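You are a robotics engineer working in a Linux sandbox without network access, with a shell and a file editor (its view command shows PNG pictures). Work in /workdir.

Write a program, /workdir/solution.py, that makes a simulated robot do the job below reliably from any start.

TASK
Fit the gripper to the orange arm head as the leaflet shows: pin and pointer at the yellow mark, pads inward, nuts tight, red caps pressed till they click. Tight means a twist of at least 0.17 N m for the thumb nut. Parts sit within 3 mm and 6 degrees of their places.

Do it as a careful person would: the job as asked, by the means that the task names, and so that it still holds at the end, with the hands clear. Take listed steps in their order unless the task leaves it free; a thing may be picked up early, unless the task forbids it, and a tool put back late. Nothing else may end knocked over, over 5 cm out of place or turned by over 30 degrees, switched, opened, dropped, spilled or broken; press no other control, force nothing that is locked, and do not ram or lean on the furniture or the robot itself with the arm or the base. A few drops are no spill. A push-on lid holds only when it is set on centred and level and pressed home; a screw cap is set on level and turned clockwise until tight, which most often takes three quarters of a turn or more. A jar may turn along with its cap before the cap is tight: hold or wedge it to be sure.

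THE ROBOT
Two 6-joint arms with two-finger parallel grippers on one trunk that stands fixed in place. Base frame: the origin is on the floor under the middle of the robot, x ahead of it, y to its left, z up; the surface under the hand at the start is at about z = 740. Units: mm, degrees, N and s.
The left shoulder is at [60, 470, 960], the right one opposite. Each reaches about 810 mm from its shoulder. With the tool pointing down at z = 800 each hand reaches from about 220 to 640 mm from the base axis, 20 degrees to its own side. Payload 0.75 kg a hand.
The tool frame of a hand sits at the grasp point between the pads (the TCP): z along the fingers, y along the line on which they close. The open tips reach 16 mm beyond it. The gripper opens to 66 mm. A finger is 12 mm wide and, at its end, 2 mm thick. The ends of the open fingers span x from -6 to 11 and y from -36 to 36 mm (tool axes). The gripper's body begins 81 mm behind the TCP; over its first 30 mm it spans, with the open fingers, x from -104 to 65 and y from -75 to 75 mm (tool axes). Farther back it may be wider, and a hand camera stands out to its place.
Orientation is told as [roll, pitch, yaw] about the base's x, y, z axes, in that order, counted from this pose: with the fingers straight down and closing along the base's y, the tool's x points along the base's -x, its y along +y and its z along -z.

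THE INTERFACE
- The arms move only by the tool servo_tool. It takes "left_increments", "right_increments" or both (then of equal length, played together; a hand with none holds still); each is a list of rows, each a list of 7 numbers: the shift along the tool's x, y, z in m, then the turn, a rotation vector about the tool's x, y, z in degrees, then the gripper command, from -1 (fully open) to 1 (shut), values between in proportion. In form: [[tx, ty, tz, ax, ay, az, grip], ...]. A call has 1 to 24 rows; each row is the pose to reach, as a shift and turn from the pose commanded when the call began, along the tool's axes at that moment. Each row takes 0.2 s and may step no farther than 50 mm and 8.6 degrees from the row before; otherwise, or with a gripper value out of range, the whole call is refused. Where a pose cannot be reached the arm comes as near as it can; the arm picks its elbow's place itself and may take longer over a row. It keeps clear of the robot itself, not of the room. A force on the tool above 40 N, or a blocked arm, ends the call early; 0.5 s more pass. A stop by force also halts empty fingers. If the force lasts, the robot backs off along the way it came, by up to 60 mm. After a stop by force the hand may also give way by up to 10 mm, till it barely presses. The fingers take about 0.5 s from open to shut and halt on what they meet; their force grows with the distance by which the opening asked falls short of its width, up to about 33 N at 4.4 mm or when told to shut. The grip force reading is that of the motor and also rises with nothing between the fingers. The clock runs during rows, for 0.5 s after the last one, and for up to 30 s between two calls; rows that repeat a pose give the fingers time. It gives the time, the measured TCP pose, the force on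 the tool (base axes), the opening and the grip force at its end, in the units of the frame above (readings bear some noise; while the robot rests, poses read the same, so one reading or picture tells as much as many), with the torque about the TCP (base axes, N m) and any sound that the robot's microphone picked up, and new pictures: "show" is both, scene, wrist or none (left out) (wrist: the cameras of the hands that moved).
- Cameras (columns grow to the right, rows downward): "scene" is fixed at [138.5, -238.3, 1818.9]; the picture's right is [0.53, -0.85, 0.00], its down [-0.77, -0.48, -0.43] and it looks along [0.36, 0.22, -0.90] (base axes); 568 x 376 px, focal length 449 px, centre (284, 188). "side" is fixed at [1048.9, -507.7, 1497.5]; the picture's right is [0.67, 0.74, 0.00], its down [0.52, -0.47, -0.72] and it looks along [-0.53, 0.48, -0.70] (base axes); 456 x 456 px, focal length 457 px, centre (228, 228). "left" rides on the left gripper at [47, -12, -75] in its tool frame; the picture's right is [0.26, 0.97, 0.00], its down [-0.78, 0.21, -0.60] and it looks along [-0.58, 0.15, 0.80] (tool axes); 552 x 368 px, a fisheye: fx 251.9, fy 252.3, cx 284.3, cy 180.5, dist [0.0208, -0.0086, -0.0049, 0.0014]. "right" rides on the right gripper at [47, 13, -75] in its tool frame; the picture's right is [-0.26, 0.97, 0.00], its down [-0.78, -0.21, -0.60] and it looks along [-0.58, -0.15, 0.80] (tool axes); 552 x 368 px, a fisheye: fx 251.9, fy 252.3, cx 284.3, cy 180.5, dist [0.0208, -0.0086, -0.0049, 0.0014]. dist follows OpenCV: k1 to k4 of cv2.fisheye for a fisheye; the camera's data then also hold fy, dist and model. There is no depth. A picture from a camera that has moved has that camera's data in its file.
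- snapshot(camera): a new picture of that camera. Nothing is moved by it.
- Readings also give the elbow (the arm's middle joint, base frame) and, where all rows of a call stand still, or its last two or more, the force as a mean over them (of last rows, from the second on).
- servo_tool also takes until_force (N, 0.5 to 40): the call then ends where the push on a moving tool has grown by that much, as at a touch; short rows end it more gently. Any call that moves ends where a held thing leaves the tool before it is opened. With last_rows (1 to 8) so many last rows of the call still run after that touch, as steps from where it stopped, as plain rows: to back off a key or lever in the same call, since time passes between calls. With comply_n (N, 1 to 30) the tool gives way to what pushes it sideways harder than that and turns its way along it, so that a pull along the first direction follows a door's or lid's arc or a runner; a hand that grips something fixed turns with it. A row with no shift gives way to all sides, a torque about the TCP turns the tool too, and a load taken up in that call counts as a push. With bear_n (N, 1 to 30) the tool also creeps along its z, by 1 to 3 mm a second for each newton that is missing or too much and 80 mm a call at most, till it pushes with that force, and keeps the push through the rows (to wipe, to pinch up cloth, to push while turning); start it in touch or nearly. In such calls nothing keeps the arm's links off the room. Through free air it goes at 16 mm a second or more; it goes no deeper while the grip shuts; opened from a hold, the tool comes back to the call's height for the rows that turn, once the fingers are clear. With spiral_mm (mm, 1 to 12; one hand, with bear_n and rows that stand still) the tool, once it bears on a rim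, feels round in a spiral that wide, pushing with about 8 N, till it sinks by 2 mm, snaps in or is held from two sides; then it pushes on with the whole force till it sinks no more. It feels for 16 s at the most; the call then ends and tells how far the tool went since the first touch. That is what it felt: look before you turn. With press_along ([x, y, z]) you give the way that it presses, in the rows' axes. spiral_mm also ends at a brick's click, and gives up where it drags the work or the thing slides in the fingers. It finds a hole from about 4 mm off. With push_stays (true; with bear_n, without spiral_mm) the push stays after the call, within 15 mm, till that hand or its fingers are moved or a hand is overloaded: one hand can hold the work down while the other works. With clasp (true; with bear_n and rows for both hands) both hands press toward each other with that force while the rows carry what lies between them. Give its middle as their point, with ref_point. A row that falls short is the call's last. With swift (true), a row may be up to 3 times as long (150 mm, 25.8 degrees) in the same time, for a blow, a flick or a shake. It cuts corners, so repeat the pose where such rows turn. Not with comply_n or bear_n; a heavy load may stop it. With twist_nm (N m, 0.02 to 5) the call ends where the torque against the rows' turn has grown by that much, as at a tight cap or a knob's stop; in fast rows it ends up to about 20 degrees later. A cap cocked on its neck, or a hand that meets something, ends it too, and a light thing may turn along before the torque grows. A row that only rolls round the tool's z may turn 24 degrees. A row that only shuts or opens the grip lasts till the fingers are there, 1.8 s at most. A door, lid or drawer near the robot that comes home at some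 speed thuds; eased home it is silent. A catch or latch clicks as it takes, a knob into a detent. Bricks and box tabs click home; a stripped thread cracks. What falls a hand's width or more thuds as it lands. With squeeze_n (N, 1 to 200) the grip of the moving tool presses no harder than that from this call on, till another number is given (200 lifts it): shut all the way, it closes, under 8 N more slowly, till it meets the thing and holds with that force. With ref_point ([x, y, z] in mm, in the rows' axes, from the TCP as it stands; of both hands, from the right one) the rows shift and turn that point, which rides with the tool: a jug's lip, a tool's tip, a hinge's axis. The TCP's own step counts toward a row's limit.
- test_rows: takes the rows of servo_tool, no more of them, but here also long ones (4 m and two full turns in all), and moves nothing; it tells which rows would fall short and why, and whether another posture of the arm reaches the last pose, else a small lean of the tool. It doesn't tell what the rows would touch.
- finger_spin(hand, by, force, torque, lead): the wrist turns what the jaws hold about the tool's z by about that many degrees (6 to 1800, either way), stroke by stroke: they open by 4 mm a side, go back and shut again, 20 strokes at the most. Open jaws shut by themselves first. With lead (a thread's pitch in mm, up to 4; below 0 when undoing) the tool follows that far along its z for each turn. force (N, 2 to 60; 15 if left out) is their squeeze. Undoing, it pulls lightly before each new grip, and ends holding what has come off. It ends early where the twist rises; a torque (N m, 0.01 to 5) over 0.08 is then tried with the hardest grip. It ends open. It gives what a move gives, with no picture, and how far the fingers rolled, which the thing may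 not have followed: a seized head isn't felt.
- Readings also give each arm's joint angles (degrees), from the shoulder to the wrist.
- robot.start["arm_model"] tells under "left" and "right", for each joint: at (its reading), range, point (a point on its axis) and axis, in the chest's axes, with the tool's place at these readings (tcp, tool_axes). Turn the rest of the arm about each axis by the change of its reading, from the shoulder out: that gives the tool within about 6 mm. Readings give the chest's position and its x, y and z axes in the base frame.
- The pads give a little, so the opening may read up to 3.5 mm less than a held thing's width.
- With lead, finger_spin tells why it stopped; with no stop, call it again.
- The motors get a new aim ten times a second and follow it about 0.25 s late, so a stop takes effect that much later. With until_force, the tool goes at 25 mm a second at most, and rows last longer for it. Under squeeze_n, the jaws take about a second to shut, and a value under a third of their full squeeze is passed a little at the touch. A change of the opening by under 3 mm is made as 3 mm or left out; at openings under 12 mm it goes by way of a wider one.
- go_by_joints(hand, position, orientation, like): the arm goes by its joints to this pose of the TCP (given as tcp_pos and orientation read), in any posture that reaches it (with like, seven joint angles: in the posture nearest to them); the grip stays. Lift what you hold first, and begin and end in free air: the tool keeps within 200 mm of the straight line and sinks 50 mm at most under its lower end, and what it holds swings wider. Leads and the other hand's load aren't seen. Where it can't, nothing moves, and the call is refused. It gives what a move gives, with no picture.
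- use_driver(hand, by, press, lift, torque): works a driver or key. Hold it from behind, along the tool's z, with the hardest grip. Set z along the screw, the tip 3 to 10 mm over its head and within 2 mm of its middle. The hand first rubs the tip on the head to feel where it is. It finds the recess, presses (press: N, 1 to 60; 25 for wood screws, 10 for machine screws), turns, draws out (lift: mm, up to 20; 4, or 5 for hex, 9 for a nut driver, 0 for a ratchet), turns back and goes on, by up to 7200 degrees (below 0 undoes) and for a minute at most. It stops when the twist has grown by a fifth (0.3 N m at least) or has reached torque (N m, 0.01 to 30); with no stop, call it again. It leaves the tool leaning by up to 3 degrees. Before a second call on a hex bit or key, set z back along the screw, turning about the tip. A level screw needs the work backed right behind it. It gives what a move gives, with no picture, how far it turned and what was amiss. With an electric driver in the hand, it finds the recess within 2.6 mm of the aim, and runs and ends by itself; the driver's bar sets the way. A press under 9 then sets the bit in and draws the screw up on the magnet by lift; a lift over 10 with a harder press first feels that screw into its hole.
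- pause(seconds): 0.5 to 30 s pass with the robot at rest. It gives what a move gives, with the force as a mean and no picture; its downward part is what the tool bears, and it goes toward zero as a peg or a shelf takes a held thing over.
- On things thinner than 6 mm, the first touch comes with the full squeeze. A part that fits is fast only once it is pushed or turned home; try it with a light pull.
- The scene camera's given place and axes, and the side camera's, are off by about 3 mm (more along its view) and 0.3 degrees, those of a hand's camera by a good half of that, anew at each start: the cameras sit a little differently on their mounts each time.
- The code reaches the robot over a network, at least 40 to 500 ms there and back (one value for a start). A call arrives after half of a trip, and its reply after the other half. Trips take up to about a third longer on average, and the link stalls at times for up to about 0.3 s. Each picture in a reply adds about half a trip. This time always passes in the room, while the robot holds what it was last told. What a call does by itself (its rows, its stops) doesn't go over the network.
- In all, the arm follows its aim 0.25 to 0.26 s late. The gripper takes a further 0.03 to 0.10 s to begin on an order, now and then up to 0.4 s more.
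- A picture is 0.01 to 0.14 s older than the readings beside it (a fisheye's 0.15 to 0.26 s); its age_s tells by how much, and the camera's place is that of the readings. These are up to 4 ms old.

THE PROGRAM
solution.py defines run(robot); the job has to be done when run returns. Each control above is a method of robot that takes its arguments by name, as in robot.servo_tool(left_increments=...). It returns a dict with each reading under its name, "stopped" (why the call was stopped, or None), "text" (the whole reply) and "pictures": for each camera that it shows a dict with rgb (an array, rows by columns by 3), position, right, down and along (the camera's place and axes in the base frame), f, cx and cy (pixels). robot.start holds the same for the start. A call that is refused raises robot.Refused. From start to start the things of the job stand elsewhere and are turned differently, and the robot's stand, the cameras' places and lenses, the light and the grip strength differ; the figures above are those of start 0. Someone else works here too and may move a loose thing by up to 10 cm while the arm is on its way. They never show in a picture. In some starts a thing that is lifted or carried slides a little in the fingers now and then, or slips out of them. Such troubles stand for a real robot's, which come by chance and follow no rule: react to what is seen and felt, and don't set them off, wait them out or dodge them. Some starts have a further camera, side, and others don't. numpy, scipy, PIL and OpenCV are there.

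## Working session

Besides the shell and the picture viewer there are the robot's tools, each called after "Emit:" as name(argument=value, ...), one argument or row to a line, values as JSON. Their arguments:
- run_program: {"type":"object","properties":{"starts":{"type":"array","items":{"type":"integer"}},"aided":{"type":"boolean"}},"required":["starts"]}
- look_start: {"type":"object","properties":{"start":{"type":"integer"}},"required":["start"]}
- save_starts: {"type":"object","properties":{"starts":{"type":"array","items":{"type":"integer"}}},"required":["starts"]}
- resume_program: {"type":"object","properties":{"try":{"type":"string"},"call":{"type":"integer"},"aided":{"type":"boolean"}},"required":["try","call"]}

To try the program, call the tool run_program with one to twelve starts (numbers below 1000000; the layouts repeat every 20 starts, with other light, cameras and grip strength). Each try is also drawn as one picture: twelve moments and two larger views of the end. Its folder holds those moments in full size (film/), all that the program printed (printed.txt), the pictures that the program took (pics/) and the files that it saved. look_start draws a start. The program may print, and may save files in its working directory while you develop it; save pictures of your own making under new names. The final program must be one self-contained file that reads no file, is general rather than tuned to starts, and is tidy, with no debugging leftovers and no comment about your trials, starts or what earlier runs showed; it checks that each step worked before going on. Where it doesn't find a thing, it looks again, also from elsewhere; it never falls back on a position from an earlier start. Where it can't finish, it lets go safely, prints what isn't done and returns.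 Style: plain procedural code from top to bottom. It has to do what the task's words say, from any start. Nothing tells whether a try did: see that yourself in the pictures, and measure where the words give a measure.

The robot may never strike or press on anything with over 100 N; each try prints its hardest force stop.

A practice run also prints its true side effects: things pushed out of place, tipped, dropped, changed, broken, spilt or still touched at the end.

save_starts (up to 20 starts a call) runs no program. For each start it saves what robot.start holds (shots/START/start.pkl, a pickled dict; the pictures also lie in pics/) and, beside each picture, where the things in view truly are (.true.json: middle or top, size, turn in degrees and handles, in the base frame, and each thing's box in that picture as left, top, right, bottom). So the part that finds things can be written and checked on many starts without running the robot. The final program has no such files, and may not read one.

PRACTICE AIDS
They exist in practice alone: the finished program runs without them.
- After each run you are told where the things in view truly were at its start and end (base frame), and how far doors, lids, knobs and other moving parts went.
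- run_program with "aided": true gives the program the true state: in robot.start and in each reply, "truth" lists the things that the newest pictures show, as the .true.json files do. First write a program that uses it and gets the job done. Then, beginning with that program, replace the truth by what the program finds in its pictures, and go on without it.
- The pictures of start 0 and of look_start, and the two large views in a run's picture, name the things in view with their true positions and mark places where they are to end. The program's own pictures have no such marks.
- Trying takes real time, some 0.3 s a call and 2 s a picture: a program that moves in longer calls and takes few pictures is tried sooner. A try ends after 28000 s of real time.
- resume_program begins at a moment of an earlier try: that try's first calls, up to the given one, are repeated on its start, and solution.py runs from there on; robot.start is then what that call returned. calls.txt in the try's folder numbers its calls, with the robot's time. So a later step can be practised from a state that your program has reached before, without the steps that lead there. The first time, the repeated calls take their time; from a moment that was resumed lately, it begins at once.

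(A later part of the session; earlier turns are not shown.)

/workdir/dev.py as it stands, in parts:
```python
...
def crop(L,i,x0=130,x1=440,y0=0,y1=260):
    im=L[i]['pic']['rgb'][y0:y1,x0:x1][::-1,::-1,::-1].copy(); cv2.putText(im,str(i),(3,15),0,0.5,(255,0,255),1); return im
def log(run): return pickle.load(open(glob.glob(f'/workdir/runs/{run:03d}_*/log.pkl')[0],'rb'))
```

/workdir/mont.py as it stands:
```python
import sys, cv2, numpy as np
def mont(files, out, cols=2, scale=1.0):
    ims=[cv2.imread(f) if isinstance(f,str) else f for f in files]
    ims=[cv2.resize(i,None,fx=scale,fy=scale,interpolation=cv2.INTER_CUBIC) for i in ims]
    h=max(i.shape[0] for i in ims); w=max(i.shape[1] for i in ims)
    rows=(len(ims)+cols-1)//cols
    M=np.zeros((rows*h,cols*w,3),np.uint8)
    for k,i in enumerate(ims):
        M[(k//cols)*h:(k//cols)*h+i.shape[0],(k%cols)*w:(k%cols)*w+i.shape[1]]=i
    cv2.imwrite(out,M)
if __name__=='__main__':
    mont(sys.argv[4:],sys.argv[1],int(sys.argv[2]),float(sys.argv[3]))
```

```bash
cd /workdir; ls; cat exp/lib0.py; cat dev.py; cat geo.py
```

```text
an1.py
dev.py
exp
g1.py
g2.py
g3.py
g4.py
geo.py
head.pkl
headposes.pkl
mont.py
pics
runs
shots
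solution.py
src
start0
view
import numpy as np, pickle, cv2, time
from scipy.spatial.transform import Rotation as Rot
R0=np.diag([-1.,1.,-1.])
def rot(rpy): return Rot.from_euler('xyz',rpy,degrees=True).as_matrix()@R0
def rpy(R): return Rot.from_matrix(R@R0).as_euler('xyz',degrees=True)
def rv(v): return Rot.from_rotvec(np.radians(v)).as_matrix()
def rvec(R): return np.degrees(Rot.from_matrix(R).as_rotvec())
def Rz(a): return rv([0,0,a])
def Ry(a): return rv([0,a,0])
SH={'left':np.array([60,470,960.]),'right':np.array([60,-470,960.])}
SG={'left':-1,'right':1}
L1=np.hypot(60,300); L2=300.; L3=199.7; OFF=np.degrees(np.arctan2(60,300))
def fk(h,q,full=False):
    s=SG[h]; R1=Rz(s*q[0]); R2=R1@Ry(q[1]); E=SH[h]+R2@[60,0,300]; R3=R2@Ry(q[2]); W=E+R3[:,2]*L2
    R4=R3@Rz(s*q[3]); R5=R4@Ry(q[4]); R6=R5@Rz(s*q[5]); p=W+R6[:,2]*L3
    if full:
        ax=np.array([[0,0,s],R1[:,1],R1[:,1],s*R3[:,2],R4[:,1],s*R5[:,2]]); pt=np.array([SH[h],SH[h],E,W,W,W])
        return p,R6,ax,pt
    return p,R6
def ik(h,p,R):
    s=SG[h]; d=p-R[:,2]*L3-SH[h]; az=np.degrees(np.arctan2(d[1],d[0])); r=np.hypot(d[0],d[1]); D=np.linalg.norm(d)
    c=(D*D-L1*L1-L2*L2)/(2*L1*L2)
    if c>1: return None
    b=np.arccos(c); q2=np.degrees(np.arctan2(r,d[2])-np.arctan2(L2*np.sin(b),L1+L2*np.cos(b)))-OFF; q4=np.degrees(b)+OFF
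    M=(Rz(az)@Ry(q2+q4)).T@R
    q5=np.degrees(np.arctan2(M[1,2],M[0,2])); q6=np.degrees(np.arccos(np.clip(M[2,2],-1,1))); q7=np.degrees(np.arctan2(M[2,1],-M[2,0]))
    return np.array([s*az,q2,q4,s*q5,q6,s*q7])
def lean(yaw,th): return Rz(yaw)@Ry(-th)@R0
S={}
LOG=[];MOV=[]
def init(robot):
    S['robot']=robot; S['r']=robot.start
    for h in ('left','right'):
        S[h]=dict(p=np.array(robot.start[h+'_tcp_pos'])+[0,0,0],R=rot([0,0,0]),g=-1.0)
def meas(h): return np.array(S['r'][h+'_tcp_pos']),rot(S['r'][h+'_orientation'])
def call(name,**k):
    r=getattr(S['robot'],name)(**k)
    if 'left_tcp_pos' in r: S['r']=r
    return r
def rd(): return {k:v for k,v in S['r'].items() if k not in('pictures','arm_model')}
def gj(h,p,R):
    r=call('go_by_joints',hand=h,position=[float(x) for x in p],orientation=[float(x) for x in rpy(R)]); S[h]['p']=np.array(p,float); S[h]['R']=R
    MOV.append(dict(h=h,p=S[h]['p'],R=R,read=rd(),kind='gj'))
def go(h,p=None,R=None,g=None,step=40,astep=8,hold=0,**k):
    a=S[h]; p=a['p'] if p is None else np.array(p,float); R=a['R'] if R is None else R; g=a['g'] if g is None else g
    if ik(h,p,R) is None: print('UNREACHABLE',h,p); return None
    q0=ik(h,a['p'],a['R']); q1=ik(h,p,R)
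    d=p-a['p']; w=rvec(a['R'].T@R)
    n=max(1,int(np.ceil(max(np.linalg.norm(d)/step,np.linalg.norm(w)/astep))))
    P=[(a['p']+d*i/n,a['R']@rv(w*i/n)) for i in range(1,n+1)]
    if any(ik(h,*x) is None for x in P) or abs(q1[5]-q0[5])>150:
        n=int(1.6*max(n,np.abs(q1-q0).max()/6))+1; P=[fk(h,q0+(q1-q0)*i/n) for i in range(1,n+1)]
    P+=[P[-1]]*hold
    while P:
        C,P=P[:24],P[24:]
        rows=[[*(a['R'].T@(q-a['p'])/1000),*rvec(a['R'].T@Q),g] for q,Q in C]
        r=call('servo_tool',**{h+'_increments':[[float(x) for x in w] for w in rows]},**k)
        a['p'],a['R']=C[-1]; a['g']=g
        MOV.append(dict(h=h,p=a['p'],R=a['R'],read=rd(),kind='go'))
        if r['stopped']:
            print('STOP',r['stopped']); a['p'],a['R']=meas(h); break
    return r
def rep(h,tag=''):
    p,R=meas(h); a=S[h]; r=S['r']
    print(tag,h,'t',r['time'],'cmd',a['p'].round(1),'err',(p-a['p']).round(1),'rot',rvec(R@a['R'].T).round(1),'F',r[h+'_ft_force'],'T',r[h+'_torque'],'w',r[h+'_grip_width'],r[h+'_grip_force'],'q',r[h+'_joint angles'])
def snap(c,tag=''):
    r=S['robot'].snapshot(camera=c)
    p=r['pictures'][c]
    LOG.append(dict(tag=tag,cam=c,pic=p,read=rd(),truth=r.get('truth')))
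    return r
def dump(): pickle.dump(LOG,open('log.pkl','wb')); pickle.dump(MOV,open('mov.pkl','wb'))
import pickle, json, glob, cv2, numpy as np
def start(s): return pickle.load(open(f'/workdir/shots/{s}/start.pkl','rb'))
def truth(s):
    T={}
    for f in glob.glob(f'/workdir/shots/{s}/pics/*.true.json'):
        for t in json.load(open(f))['things']: T[(t['name'],tuple(t['centre']))]=t
    return list(T.values())
def proj(p,X):
    X=np.asarray(X,float); R=np.array([p['right'],p['down'],p['along']]); c=(X-np.array(p['position']))@R.T
    if p.get('model')=='fisheye':
        r=np.hypot(c[...,0],c[...,1]); th=np.arctan2(r,c[...,2]); k=p['dist']; t2=th*th
        s=th*(1+t2*(k[0]+t2*(k[1]+t2*(k[2]+t2*k[3]))))/np.maximum(r,1e-9)
        return np.stack([p['cx']+p['f']*s*c[...,0],p['cy']+p['fy']*s*c[...,1]],-1)
    return np.stack([p['cx']+p['f']*c[...,0]/c[...,2],p['cy']+p['f']*c[...,1]/c[...,2]],-1)
def topview(p,z,x0=200,x1=800,y0=-500,y1=500,s=1.0,rgb=None):
    xs=np.arange(x1,x0,-1/s); ys=np.arange(y1,y0,-1/s)
    X,Y=np.meshgrid(xs,ys,indexing='ij'); uv=proj(p,np.stack([X,Y,np.full_like(X,z)],-1)).astype(np.float32)
    return cv2.remap(p['rgb'] if rgb is None else rgb,uv[...,0],uv[...,1],cv2.INTER_CUBIC)
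from mont import mont
def crop(L,i,x0=130,x1=440,y0=0,y1=260):
    im=L[i]['pic']['rgb'][y0:y1,x0:x1][::-1,::-1,::-1].copy(); cv2.putText(im,str(i),(3,15),0,0.5,(255,0,255),1); return im
def log(run): return pickle.load(open(glob.glob(f'/workdir/runs/{run:03d}_*/log.pkl')[0],'rb'))
"""development tool: measure part geometry from close-ups"""
import numpy as np, cv2, pickle
from scipy.spatial.transform import Rotation as Rot
from scipy.optimize import least_squares
np.set_printoptions(precision=2,suppress=True,linewidth=200)
def pose(p=(0,0,0),r=(0,0,0)):
    T=np.eye(4); T[:3,:3]=Rot.from_rotvec(np.radians(r)).as_matrix(); T[:3,3]=p; return T
def inv(T): return np.linalg.inv(T)
def ap(T,X): return X@T[:3,:3].T+T[:3,3]
def camT(p):
    T=np.eye(4); T[:3,:3]=Rot.from_matrix(np.array([p['right'],p['down'],p['along']]).T).as_matrix(); T[:3,3]=p['position']; return T
def pix(p,c):
    if p.get('model')=='fisheye':
        r=np.hypot(c[...,0],c[...,1]); th=np.arctan2(r,c[...,2]); k=p['dist']; t2=th*th
        s=th*(1+t2*(k[0]+t2*(k[1]+t2*(k[2]+t2*k[3]))))/np.maximum(r,1e-9)
        return np.stack([p['cx']+p['f']*s*c[...,0],p['cy']+p['fy']*s*c[...,1]],-1)
    return np.stack([p['cx']-.5+p['f']*c[...,0]/c[...,2],p['cy']-.5+p['f']*c[...,1]/c[...,2]],-1)
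def ray(p,uv):
    uv=np.asarray(uv,float)
    if p.get('model')=='fisheye':
        x=(uv[...,0]-p['cx'])/p['f']; y=(uv[...,1]-p['cy'])/p['fy']; d=np.hypot(x,y); th=d.copy(); k=p['dist']
        for _ in range(8): t2=th*th; th=d/(1+t2*(k[0]+t2*(k[1]+t2*(k[2]+t2*k[3]))))
        s=np.sin(th)/np.maximum(d,1e-9); return np.stack([x*s,y*s,np.cos(th)],-1)
    v=np.stack([(uv[...,0]-p['cx']+.5)/p['f'],(uv[...,1]-p['cy']+.5)/p['f'],np.ones(uv.shape[:-1])],-1); return v/np.linalg.norm(v,axis=-1,keepdims=True)
def box(x0,x1,y0,y1,z0,z1,**k): return prism([(x0,y0),(x1,y0),(x1,y1),(x0,y1)],z0,z1,**k)
def prism(poly,z0,z1,n=10,e='tbv'): return dict(poly=np.array(poly,float),z=(z0,z1),n=n,e=e)
def cyl(x,y,r,z0,z1,n=32,e='tbv',r1=None): return dict(c=(x,y),r=r,r1=r if r1 is None else r1,z=(z0,z1),n=n,e=e)
def octa(a,b,c,cy=None):
    cy=c if cy is None else cy
    return [(a,-b+cy),(a,b-cy),(a-c,b),(-a+c,b),(-a,b-cy),(-a,-b+cy),(-a+c,-b),(a-c,-b)]
def hull(s):
    if 'c' in s:
        a=np.arange(24)*np.pi/12; N=np.c_[np.cos(a),np.sin(a)]; k=(s['r']-s['r1'])/max(s['z'][1]-s['z'][0],1e-3); b=N@s['c']+s['r']*.992+k*s['z'][0]; N=np.c_[N,np.full(24,k)]
    else:
        P=s['poly']; E=np.roll(P,-1,0)-P; N=np.c_[E[:,1],-E[:,0]]/np.linalg.norm(E,axis=1)[:,None]; b=(N*P).sum(1); N=np.c_[N,np.zeros(len(N))]
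    return np.r_[N,[[0,0,1],[0,0,-1]]],np.r_[b,s['z'][1],-s['z'][0]]
def edges(model,eye):
    P=[];D=[]
    for s in model:
        z0,z1=s['z']; n=s['n']
        if 'c' in s:
            a=(np.arange(n)+.3)*2*np.pi/n
            for f,z,r in (('t',z1,s['r1']),('b',z0,s['r'])):
                if f in s['e']: P.append(np.c_[s['c'][0]+r*np.cos(a),s['c'][1]+r*np.sin(a),np.full(n,z)]); D.append(np.c_[-np.sin(a),np.cos(a),0*a])
            if 'v' in s['e']:
                d=eye[:2]-s['c']; a0=np.arctan2(d[1],d[0]); b=np.arccos(min(1,s['r']/np.hypot(*d))); t=(np.arange(8)+.5)/8; r=s['r']+(s['r1']-s['r'])*t
                for a in (a0+b,a0-b): P.append(np.c_[s['c'][0]+r*np.cos(a),s['c'][1]+r*np.sin(a),z0+(z1-z0)*t]); D.append(np.tile([0,0,1.],(8,1)))
        else:
            Q=s['poly']; t=((np.arange(n)+.7)/(n+.4))[:,None]; L=[]
            for a,b in zip(Q,np.roll(Q,-1,0)):
                if 't' in s['e']: L.append(([*a,z1],[*b,z1]))
                if 'b' in s['e']: L.append(([*a,z0],[*b,z0]))
                if 'v' in s['e']: L.append(([*a,z0],[*a,z1]))
            for a,b in L:
                a=np.array(a);b=np.array(b); P.append(a+(b-a)*t); D.append(np.tile((b-a)/np.linalg.norm(b-a),(n,1)))
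    return np.concatenate(P),np.concatenate(D)
def visible(model,P,eye):
    ok=np.ones(len(P),bool); V=eye-P
    for s in model:
        if s['z'][1]-s['z'][0]<.5: continue
        A,b=hull(s); num=b-.15-P@A.T; den=V@A.T; t=num/np.where(abs(den)<1e-9,1e-9,den)
        lo=np.where(den<0,t,0).max(1); hi=np.where(den>=0,t,1).min(1); ok&=~(hi>np.maximum(lo,0))
    return ok
def fmask(p):
    im=p['rgb']; m=np.zeros(im.shape[:2],np.uint8)
    if p.get('model')!='fisheye': return m
    return p['fm']
def prep(l):
    p=l['pic']; p['img']=cv2.GaussianBlur(p['rgb'].astype(np.float32),(0,0),.7); m=np.zeros(p['rgb'].shape[:2],np.uint8)
    if p.get('model')=='fisheye':
        A=np.array([(214,99),(213,125),(130,330),(130,368),(0,368),(0,108)]); B=np.array([(368,139),(355,160),(385,368),(552,368),(552,215),(470,205)])
        for q in (A,B):
            q=q.copy()
            if l['cam']=='right': q[:,0]=568-q[:,0]
            cv2.fillPoly(m,[q],1)
        yy,xx=np.mgrid[:368,:552]; m[np.hypot(xx-284,yy-180)>268]=1; m[:3]=1; m[-3:]=1; m[:,-3:]=1
    p['fm']=cv2.dilate(m,np.ones((7,7))); return p
def seen(p,model,T):
    eye=inv(T)[:3,3]; P,D=edges(model,eye); uv=pix(p,ap(T,P)); t=pix(p,ap(T,P+.1*D))-uv; ln=np.linalg.norm(t,axis=1); t/=ln[:,None]+1e-9
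    H,W=p['fm'].shape; ok=visible(model,P,eye)&(uv[:,0]>2)&(uv[:,0]<W-3)&(uv[:,1]>2)&(uv[:,1]<H-3)
    ok[ok]&=p['fm'][uv[ok,1].round().astype(int),uv[ok,0].round().astype(int)]==0
    return ok,uv,np.c_[-t[:,1],t[:,0]]
def match(p,uv,n,sig):
    s=np.arange(-int(5*sig+3),int(5*sig+3)+1)*.5; q=(uv[:,None]+n[:,None]*s[:,None]).astype(np.float32)
    a=cv2.remap(p['img'],q[...,0],q[...,1],cv2.INTER_CUBIC); g=np.linalg.norm(a[:,2:]-a[:,:-2],axis=2); s=s[1:-1]
    pk=(g[:,1:-1]>g[:,:-2])&(g[:,1:-1]>=g[:,2:]); w=g[:,1:-1]**2/(g[:,1:-1]**2+64)
    sc=pk*w*np.exp(-.5*(s[1:-1]/sig)**2); i=sc.argmax(1); k=np.arange(len(i)); a,b,c=g[k,i],g[k,i+1],g[k,i+2]
    return s[i+1]+.25*(a-c)/np.minimum(a-2*b+c,-1e-6)*(sc[k,i]>0),w[k,i]*(sc[k,i]>0)
def coarse(p,model,T,R=45,rolls=(-4,-2,0,2,4)):
    gx=cv2.Sobel(p['img'],-1,1,0)/8; gy=cv2.Sobel(p['img'],-1,0,1)/8; maps=[]
    for a in np.arange(8)*np.pi/8:
        g=((gx*np.cos(a)+gy*np.sin(a))**2).sum(2); o=((-gx*np.sin(a)+gy*np.cos(a))**2).sum(2); g=np.maximum(g-o,0); g=g/(g+40)*(p['fm']==0); maps.append(np.pad(cv2.GaussianBlur(cv2.dilate(g,np.ones((3,3))),(0,0),1.2),R))
    best=(-1,)
    for ro in rolls:
        T1=pose(r=(0,0,ro))@T; ok,uv,n=seen(p,model,T1); S=np.zeros((2*R+1,2*R+1))
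        for (u,v),b in zip(uv[ok].round().astype(int),np.round(np.arctan2(n[ok,1],n[ok,0])/(np.pi/8)).astype(int)%8): S+=maps[b][v:v+2*R+1,u:u+2*R+1]
        S/=max(ok.sum(),1); j=np.unravel_index(S.argmax(),S.shape)
        if S[j]>best[0] and ok.any():
            c=uv[ok].mean(0); a,b=ray(p,c),ray(p,c+[j[1]-R,j[0]-R]); best=(S[j],pose(r=np.degrees(np.cross(a,b)))@T1)
    return best[1]
def bundle(pics,Ts,build,par,free,sigs=(4,3,2,1.5,1,1),prior=(8,8,8,4,4,4),T0=None):
    Ts=list(Ts); T0=list(T0 or Ts); par=dict(par)
    for sig in sigs:
        model=build(par); obs=[]
        for p,T in zip(pics,Ts):
            ok,uv,n=seen(p,model,T); d,w=match(p,uv[ok],n[ok],sig); obs.append((ok,uv[ok]+n[ok]*d[:,None],n[ok],np.sqrt(w)))
        ms=[build({**par,k:par[k]+.1}) for k in free]; nf=len(free); dx=np.zeros(nf+6*len(Ts)); Js=[];rs=[];ws=[]
        for i,(p,T,(ok,tg,n,w)) in enumerate(zip(pics,Ts,obs)):
            eye=inv(T)[:3,3]; P=edges(model,eye)[0][ok]; f=lambda T,P:((pix(p,ap(T,P))-tg)*n).sum(1); r=f(T,P); J=np.zeros((len(r),len(dx)))
            for k,m in enumerate(ms): J[:,k]=(f(T,edges(m,eye)[0][ok])-r)/.1
            for k,e in enumerate(np.eye(6)*.01): J[:,nf+6*i+k]=(f(T@pose(e[:3],e[3:]),P)-r)/.01
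            Js.append(J);rs.append(r);ws.append(w)
        J=np.concatenate(Js);r=np.concatenate(rs);w=np.concatenate(ws); pr=np.r_[np.full(nf,.5),np.tile(1/np.array(prior,float)**2,len(Ts))]
        x0=np.r_[np.zeros(nf),np.concatenate([np.r_[(inv(a)@b)[:3,3],np.degrees(Rot.from_matrix((inv(a)@b)[:3,:3]).as_rotvec())] for a,b in zip(T0,Ts)])]
        for it in range(8):
            W=w**2/(1+((r+J@dx)/(.5*sig))**2)**2; dx=-np.linalg.solve(J.T@(W[:,None]*J)+np.diag(pr),J.T@(W*r)+pr*x0)
        for k,name in enumerate(free): par[name]+=dx[k]
        Ts=[T@pose(dx[nf+6*i:nf+6*i+3],dx[nf+6*i+3:nf+6*i+6]) for i,T in enumerate(Ts)]
    return Ts,par
def overlay(p,model,T,s=3,pad=12,size=620):
    ok,uv,n=seen(p,model,T); lo=np.maximum(uv[ok].min(0)-pad,0).astype(int); hi=np.minimum(uv[ok].max(0)+pad,p['rgb'].shape[1::-1]).astype(int); s=size/(hi-lo).max()
    im=p['rgb'][lo[1]:hi[1],lo[0]:hi[0],::-1]; im=cv2.resize(im,None,fx=s,fy=s,interpolation=cv2.INTER_CUBIC)
    for u in (uv[ok]-lo+.5)*s-.5: cv2.circle(im,tuple((u*16).astype(int)),20,(255,0,255),-1,cv2.LINE_AA,4)
    return im[::-1,::-1]
```

View /workdir/start0/pics/000_scene.png

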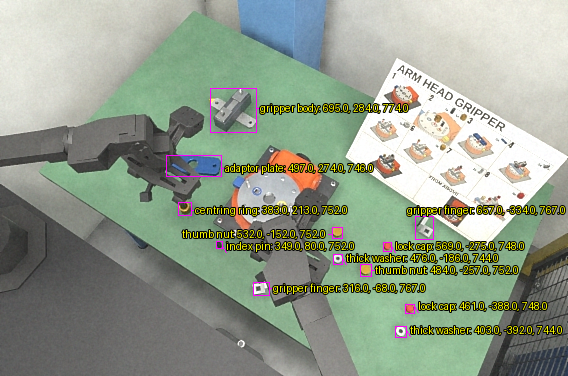

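```bash
cd /workdir; cat mont.py g1.py g2.py g4.py; cat exp/e3.py; python -c "
from dev import *
L=log(4)
mont([crop(L,i,110,460,0,280) for i in (42,43,44,46,0,1,2,3,4,5,6,7)],4) if False else None
"
```

```text
import sys, cv2, numpy as np
def mont(files, out, cols=2, scale=1.0):
    ims=[cv2.imread(f) if isinstance(f,str) else f for f in files]
    ims=[cv2.resize(i,None,fx=scale,fy=scale,interpolation=cv2.INTER_CUBIC) for i in ims]
    h=max(i.shape[0] for i in ims); w=max(i.shape[1] for i in ims)
    rows=(len(ims)+cols-1)//cols
    M=np.zeros((rows*h,cols*w,3),np.uint8)
    for k,i in enumerate(ims):
        M[(k//cols)*h:(k//cols)*h+i.shape[0],(k%cols)*w:(k%cols)*w+i.shape[1]]=i
    cv2.imwrite(out,M)
if __name__=='__main__':
    mont(sys.argv[4:],sys.argv[1],int(sys.argv[2]),float(sys.argv[3]))
from geo import *
from dev import log,mont
L=log(4)
def plate(a): return [prism(octa(74,25,a['c']),0,12),cyl(0,0,a['r0'],12,12,e='t',n=48),cyl(a['p'],0,a['rp'],12,12,e='t'),cyl(a['s'],0,a['rs'],12,12,e='t'),cyl(-a['s'],0,a['rs'],12,12,e='t')]
par=dict(c=8,r0=15,p=36,rp=7,s=60,rs=5)
ids=[32,33,34,35,36]; pics=[prep(L[i]) for i in ids]
Ts=[coarse(p,plate(par),inv(camT(p))@pose((485,360,740),(0,0,-78))) for p in pics]
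Ts,par=bundle(pics,Ts,plate,par,list(par)); Ts,par=bundle(pics,Ts,plate,par,list(par)); print({k:round(v,2) for k,v in par.items()})
for p,T in zip(pics,Ts):
    W=camT(p)@T; print(W[:3,3],np.degrees(Rot.from_matrix(W[:3,:3]@pose(r=(0,0,78))[:3,:3]).as_rotvec()))
mont([overlay(p,plate(par),T) for p,T in zip(pics,Ts)],'view/a.png',3)
from geo import *
from dev import log,mont
L=log(4)
def head(a):
    m=[cyl(0,0,a['R'],-a['fh'],0,n=140,e='t'),cyl(0,0,a['rb'],0,0,e='t',n=40)]
    for s in (1,-1):
        m+=[cyl(0,s*a['p'],a['ro'],0,0,e='t'),cyl(0,s*a['p'],a['ri'],0,0,e='t',n=24),cyl(0,s*60,a['rs'],0,a['hs'],e='bv',n=12),cyl(0,s*60,a['rt'],a['hs'],a['ht'],e='t',n=12)]
        y=sorted((s*a['y0'],s*a['y1'])); m.append(box(-a['bx'],a['bx'],y[0],y[1],a['bz0'],a['bz1'],n=8))
    return m
par=dict(R=75,fh=15,rb=15,p=36,ro=11,ri=7.5,rs=4,hs=37,rt=3.5,ht=38,y0=75,y1=97,bx=11,bz0=-20,bz1=-3)
ids=[18,19,20,22,23,24,25,26,27,28,30,31]; pics=[prep(L[i]) for i in ids]
Ts=[coarse(p,head(par),inv(camT(p))@pose((447,73,850)),R=60) for p in pics]
Ts,par=bundle(pics,Ts,head,par,[],sigs=(8,6,4,4))
Ts,par=bundle(pics,Ts,head,par,list(par),sigs=(6,5,4,3,3)); Ts,par=bundle(pics,Ts,head,par,list(par)); print({k:round(float(v),2) for k,v in par.items()})
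for p,T in zip(pics,Ts):
    W=camT(p)@T; print(W[:3,3],np.degrees(Rot.from_matrix(W[:3,:3]).as_rotvec()))
pickle.dump((ids,Ts,par),open('head.pkl','wb'))
mont([overlay(p,head(par),T,size=470) for p,T in zip(pics,Ts)],'view/a.png',4)
exec(open('exp/lib0.py').read())
from geo import *
from dev import log,start
L=log(4); D=pickle.load(open('headposes.pkl','rb'))
MV=pickle.load(open('runs/004_start5/mov.pkl','rb'))
def TT(p,R): T=np.eye(4); T[:3,:3]=R; T[:3,3]=p; return T
def vec(T): return np.r_[T[:3,3],rvec(T[:3,:3])]
for s in (0,1,2,5):
  d=start(s)
  for h in SH:
    M=inv(TT(*fk(h,np.array(d['arm_model'][h]['at'])[[0,1,3,4,5,6]])))@camT(d['pictures'][h]); M2=inv(TT(d[h+'_tcp_pos'],rot(d[h+'_orientation'])))@camT(d['pictures'][h]); print(s,h,vec(M),vec(M2))
h='left'; M=inv(TT(d[h+'_tcp_pos'],rot(d[h+'_orientation'])))@camT(d['pictures'][h])
ids=[i for i in sorted(D) if L[i]['cam']==h]
Q={}
for i in ids:
    T=camT(L[i]['pic'])@inv(M); Q[i]=ik(h,T[:3,3],T[:3,:3])
def grav(q):
    p,R,ax,pt=fk(h,q,True); E=pt[2];W=pt[3]; t=np.zeros(6)
    for m,c,n in ((.8,(pt[0]+E)/2,2),(.7,(E+W)/2,4),(.9,W+R[:,2]*80,6)):
        t[:n]+=(np.cross(c-pt[:n],[0,0,-9.81*m/1000])*ax[:n]).sum(1)
    return t
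def pred(x,q): return TT(*fk(h,q+x[4:10]+x[10:16]*grav(q)))@M@pose(x[16:19],x[19:22])
def res(x):
    H=pose(x[:3],(0,0,x[3])); r=[vec(inv(H)@pred(x,Q[i])@D[i])*[1,1,1,4,4,4] for i in ids]
    return np.r_[np.concatenate(r),x[4:10]/3,x[10:16],x[16:19]/1.5,x[19:22]/.2]
x=np.zeros(22); x[:3]=440,70,845; x=least_squares(res,x,loss='soft_l1').x
print('head',x[:4],'off',x[4:10],'comp',x[10:16],'mount',x[16:])
H=pose(x[:3],(0,0,x[3]))
for i in ids:
    T=H@inv(D[i])@inv(M@pose(x[16:19],x[19:22])); qt=ik(h,T[:3,3],T[:3,:3])
    k=[j for j,m in enumerate(MV) if m['read']['time']==L[i]['read']['time']][0]; qp=[ik(h,*(lambda r:(np.array(r[h+'_tcp_pos']),rot(r[h+'_orientation'])))(MV[k-j]['read'])) for j in (0,1)]
    print(i,vec(inv(H)@pred(x,Q[i])@D[i]),'dq',qt-Q[i],'last',(qp[0]-qp[1]).round(1),'g',grav(Q[i])[1:5])
np.set_printoptions(precision=2,suppress=True,linewidth=200)
def state(h):
    p,R=meas(h); return ik(h,p,R)
def run(robot):
    init(robot); h='left'
    gj(h,[440,120,950],lean(-45,20)); q0=ik(h,S[h]['p'],S[h]['R']); print(q0)
    def pr(tag):
        print(tag,'cmd',ik(h,S[h]['p'],S[h]['R'])-q0,'q',state(h)-q0,'p',meas(h)[0],'F',S['r'][h+'_ft_force'],S['r'][h+'_torque'],S['r']['time'])
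    pr('gj')
    for i in range(6): go(h); pr('zero')
    for i in range(3): call('pause',seconds=5); pr('pause')
    for j in (0,1,2,3,4):
        q=q0.copy()
        for s in [1]*6+[-1]*9+[1]*3:
            q[j]+=s*0.25; go(h,*fk(h,q)); pr('j%d'%j)
    for k in range(2):
        for i in range(8): go(h,S[h]['p']+[0,0,-3],step=1); pr('down')
        for i in range(8): go(h,S[h]['p']+[0,0,3],step=3); pr('up')
    dump()
```

```bash
cd /workdir; ls runs runs/*/ pics | head -80; cat shots/5/pics/000_scene.true.json | head -60
```

```text
pics:

runs:
002_start9
003_start5
004_start5
005_start5

runs/002_start9/:
pics

runs/003_start5/:
calls.txt
film
film.png
log.pkl
pics
printed.txt
solution.py

runs/004_start5/:
calls.txt
film
film.png
log.pkl
mov.pkl
pics
printed.txt
solution.py

runs/005_start5/:
calls.txt
film
film.png
log.pkl
mov.pkl
pics
printed.txt
solution.py
{"time_s": 0.0, "things": [{"name": "centring ring", "centre": [315.0, 367.0, 752.0], "size": [28.0, 28.0, 25.0], "yaw": 114.0, "tilt": 0, "foot_top_z": [740.0, 765.0]}, {"name": "index pin", "centre": [257.0, 107.0, 752.0], "size": [12.0, 12.0, 25.0], "yaw": 90.0, "tilt": 0, "foot_top_z": [740.0, 765.0]}, {"name": "adaptor plate", "centre": [485.0, 360.0, 746.0], "size": [148.0, 50.0, 12.0], "yaw": -78.0, "tilt": 0, "foot_top_z": [740.0, 752.0], "box": [159, 152, 215, 170]}, {"name": "gripper body", "centre": [696.0, 226.0, 774.0], "size": [160.0, 124.0, 69.0], "yaw": 107.0, "tilt": 0, "foot_top_z": [740.0, 809.0], "box": [216, 66, 272, 115]}, {"name": "thick washer", "centre": [295.0, -47.0, 744.0], "size": [22.0, 22.0, 9.0], "yaw": -173.0, "tilt": 0, "foot_top_z": [740.0, 749.0], "box": [326, 240, 334, 248]}, {"name": "gripper finger", "centre": [413.0, -146.0, 767.0], "size": [24.0, 40.0, 55.0], "yaw":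 -11.0, "tilt": 0, "foot_top_z": [740.0, 795.0]}, {"name": "thick washer", "centre": [342.0, -161.0, 744.0], "size": [22.0, 22.0, 9.0], "yaw": -170.0, "tilt": 0, "foot_top_z": [740.0, 749.0]}, {"name": "gripper finger", "centre": [281.0, -107.0, 767.0], "size": [24.0, 40.0, 55.0], "yaw": 148.0, "tilt": 0, "foot_top_z": [740.0, 795.0], "box": [344, 243, 361, 260]}, {"name": "thumb nut", "centre": [292.0, 52.0, 752.0], "size": [24.0, 24.0, 24.0], "yaw": 19.0, "tilt": 0, "foot_top_z": [740.0, 764.0], "box": [288, 237, 298, 247]}, {"name": "lock cap", "centre": [493.0, -87.0, 748.0], "size": [18.0, 18.0, 17.0], "yaw": -23.0, "tilt": 0, "foot_top_z": [740.0, 757.0], "box": [346, 169, 353, 177]}, {"name": "thumb nut", "centre": [383.0, -234.0, 752.0], "size": [24.0, 24.0, 24.0], "yaw": -101.0, "tilt": 0, "foot_top_z": [740.0, 764.0]}, {"name": "lock cap", "centre": [482.0, -149.0, 748.0], "size": [18.0, 18.0, 17.0], "yaw": 173.0, "tilt": 0, "foot_top_z": [740.0, 757.0]}, {"name": "leaflet", "centre": [722.0, -199.0, 873.0], "size": [420.0, 193.0, 265.0], "yaw": -104.0, "tilt": 0, "foot_top_z": [740.0, 1005.0], "box": [313, 3, 520, 152]}]}
```

```bash
cd /workdir; python -c "
from dev import *
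L=log(4)
mont([L[i]['pic']['rgb'][::-1,::-1,::-1] for i in (42,43,44,46)],'view/a.png',2,1.6)
mont([crop(L,i,160,410,20,230) for i in range(8)],'view/b.png',4,1.8)
"
```

```text
(no output)
```

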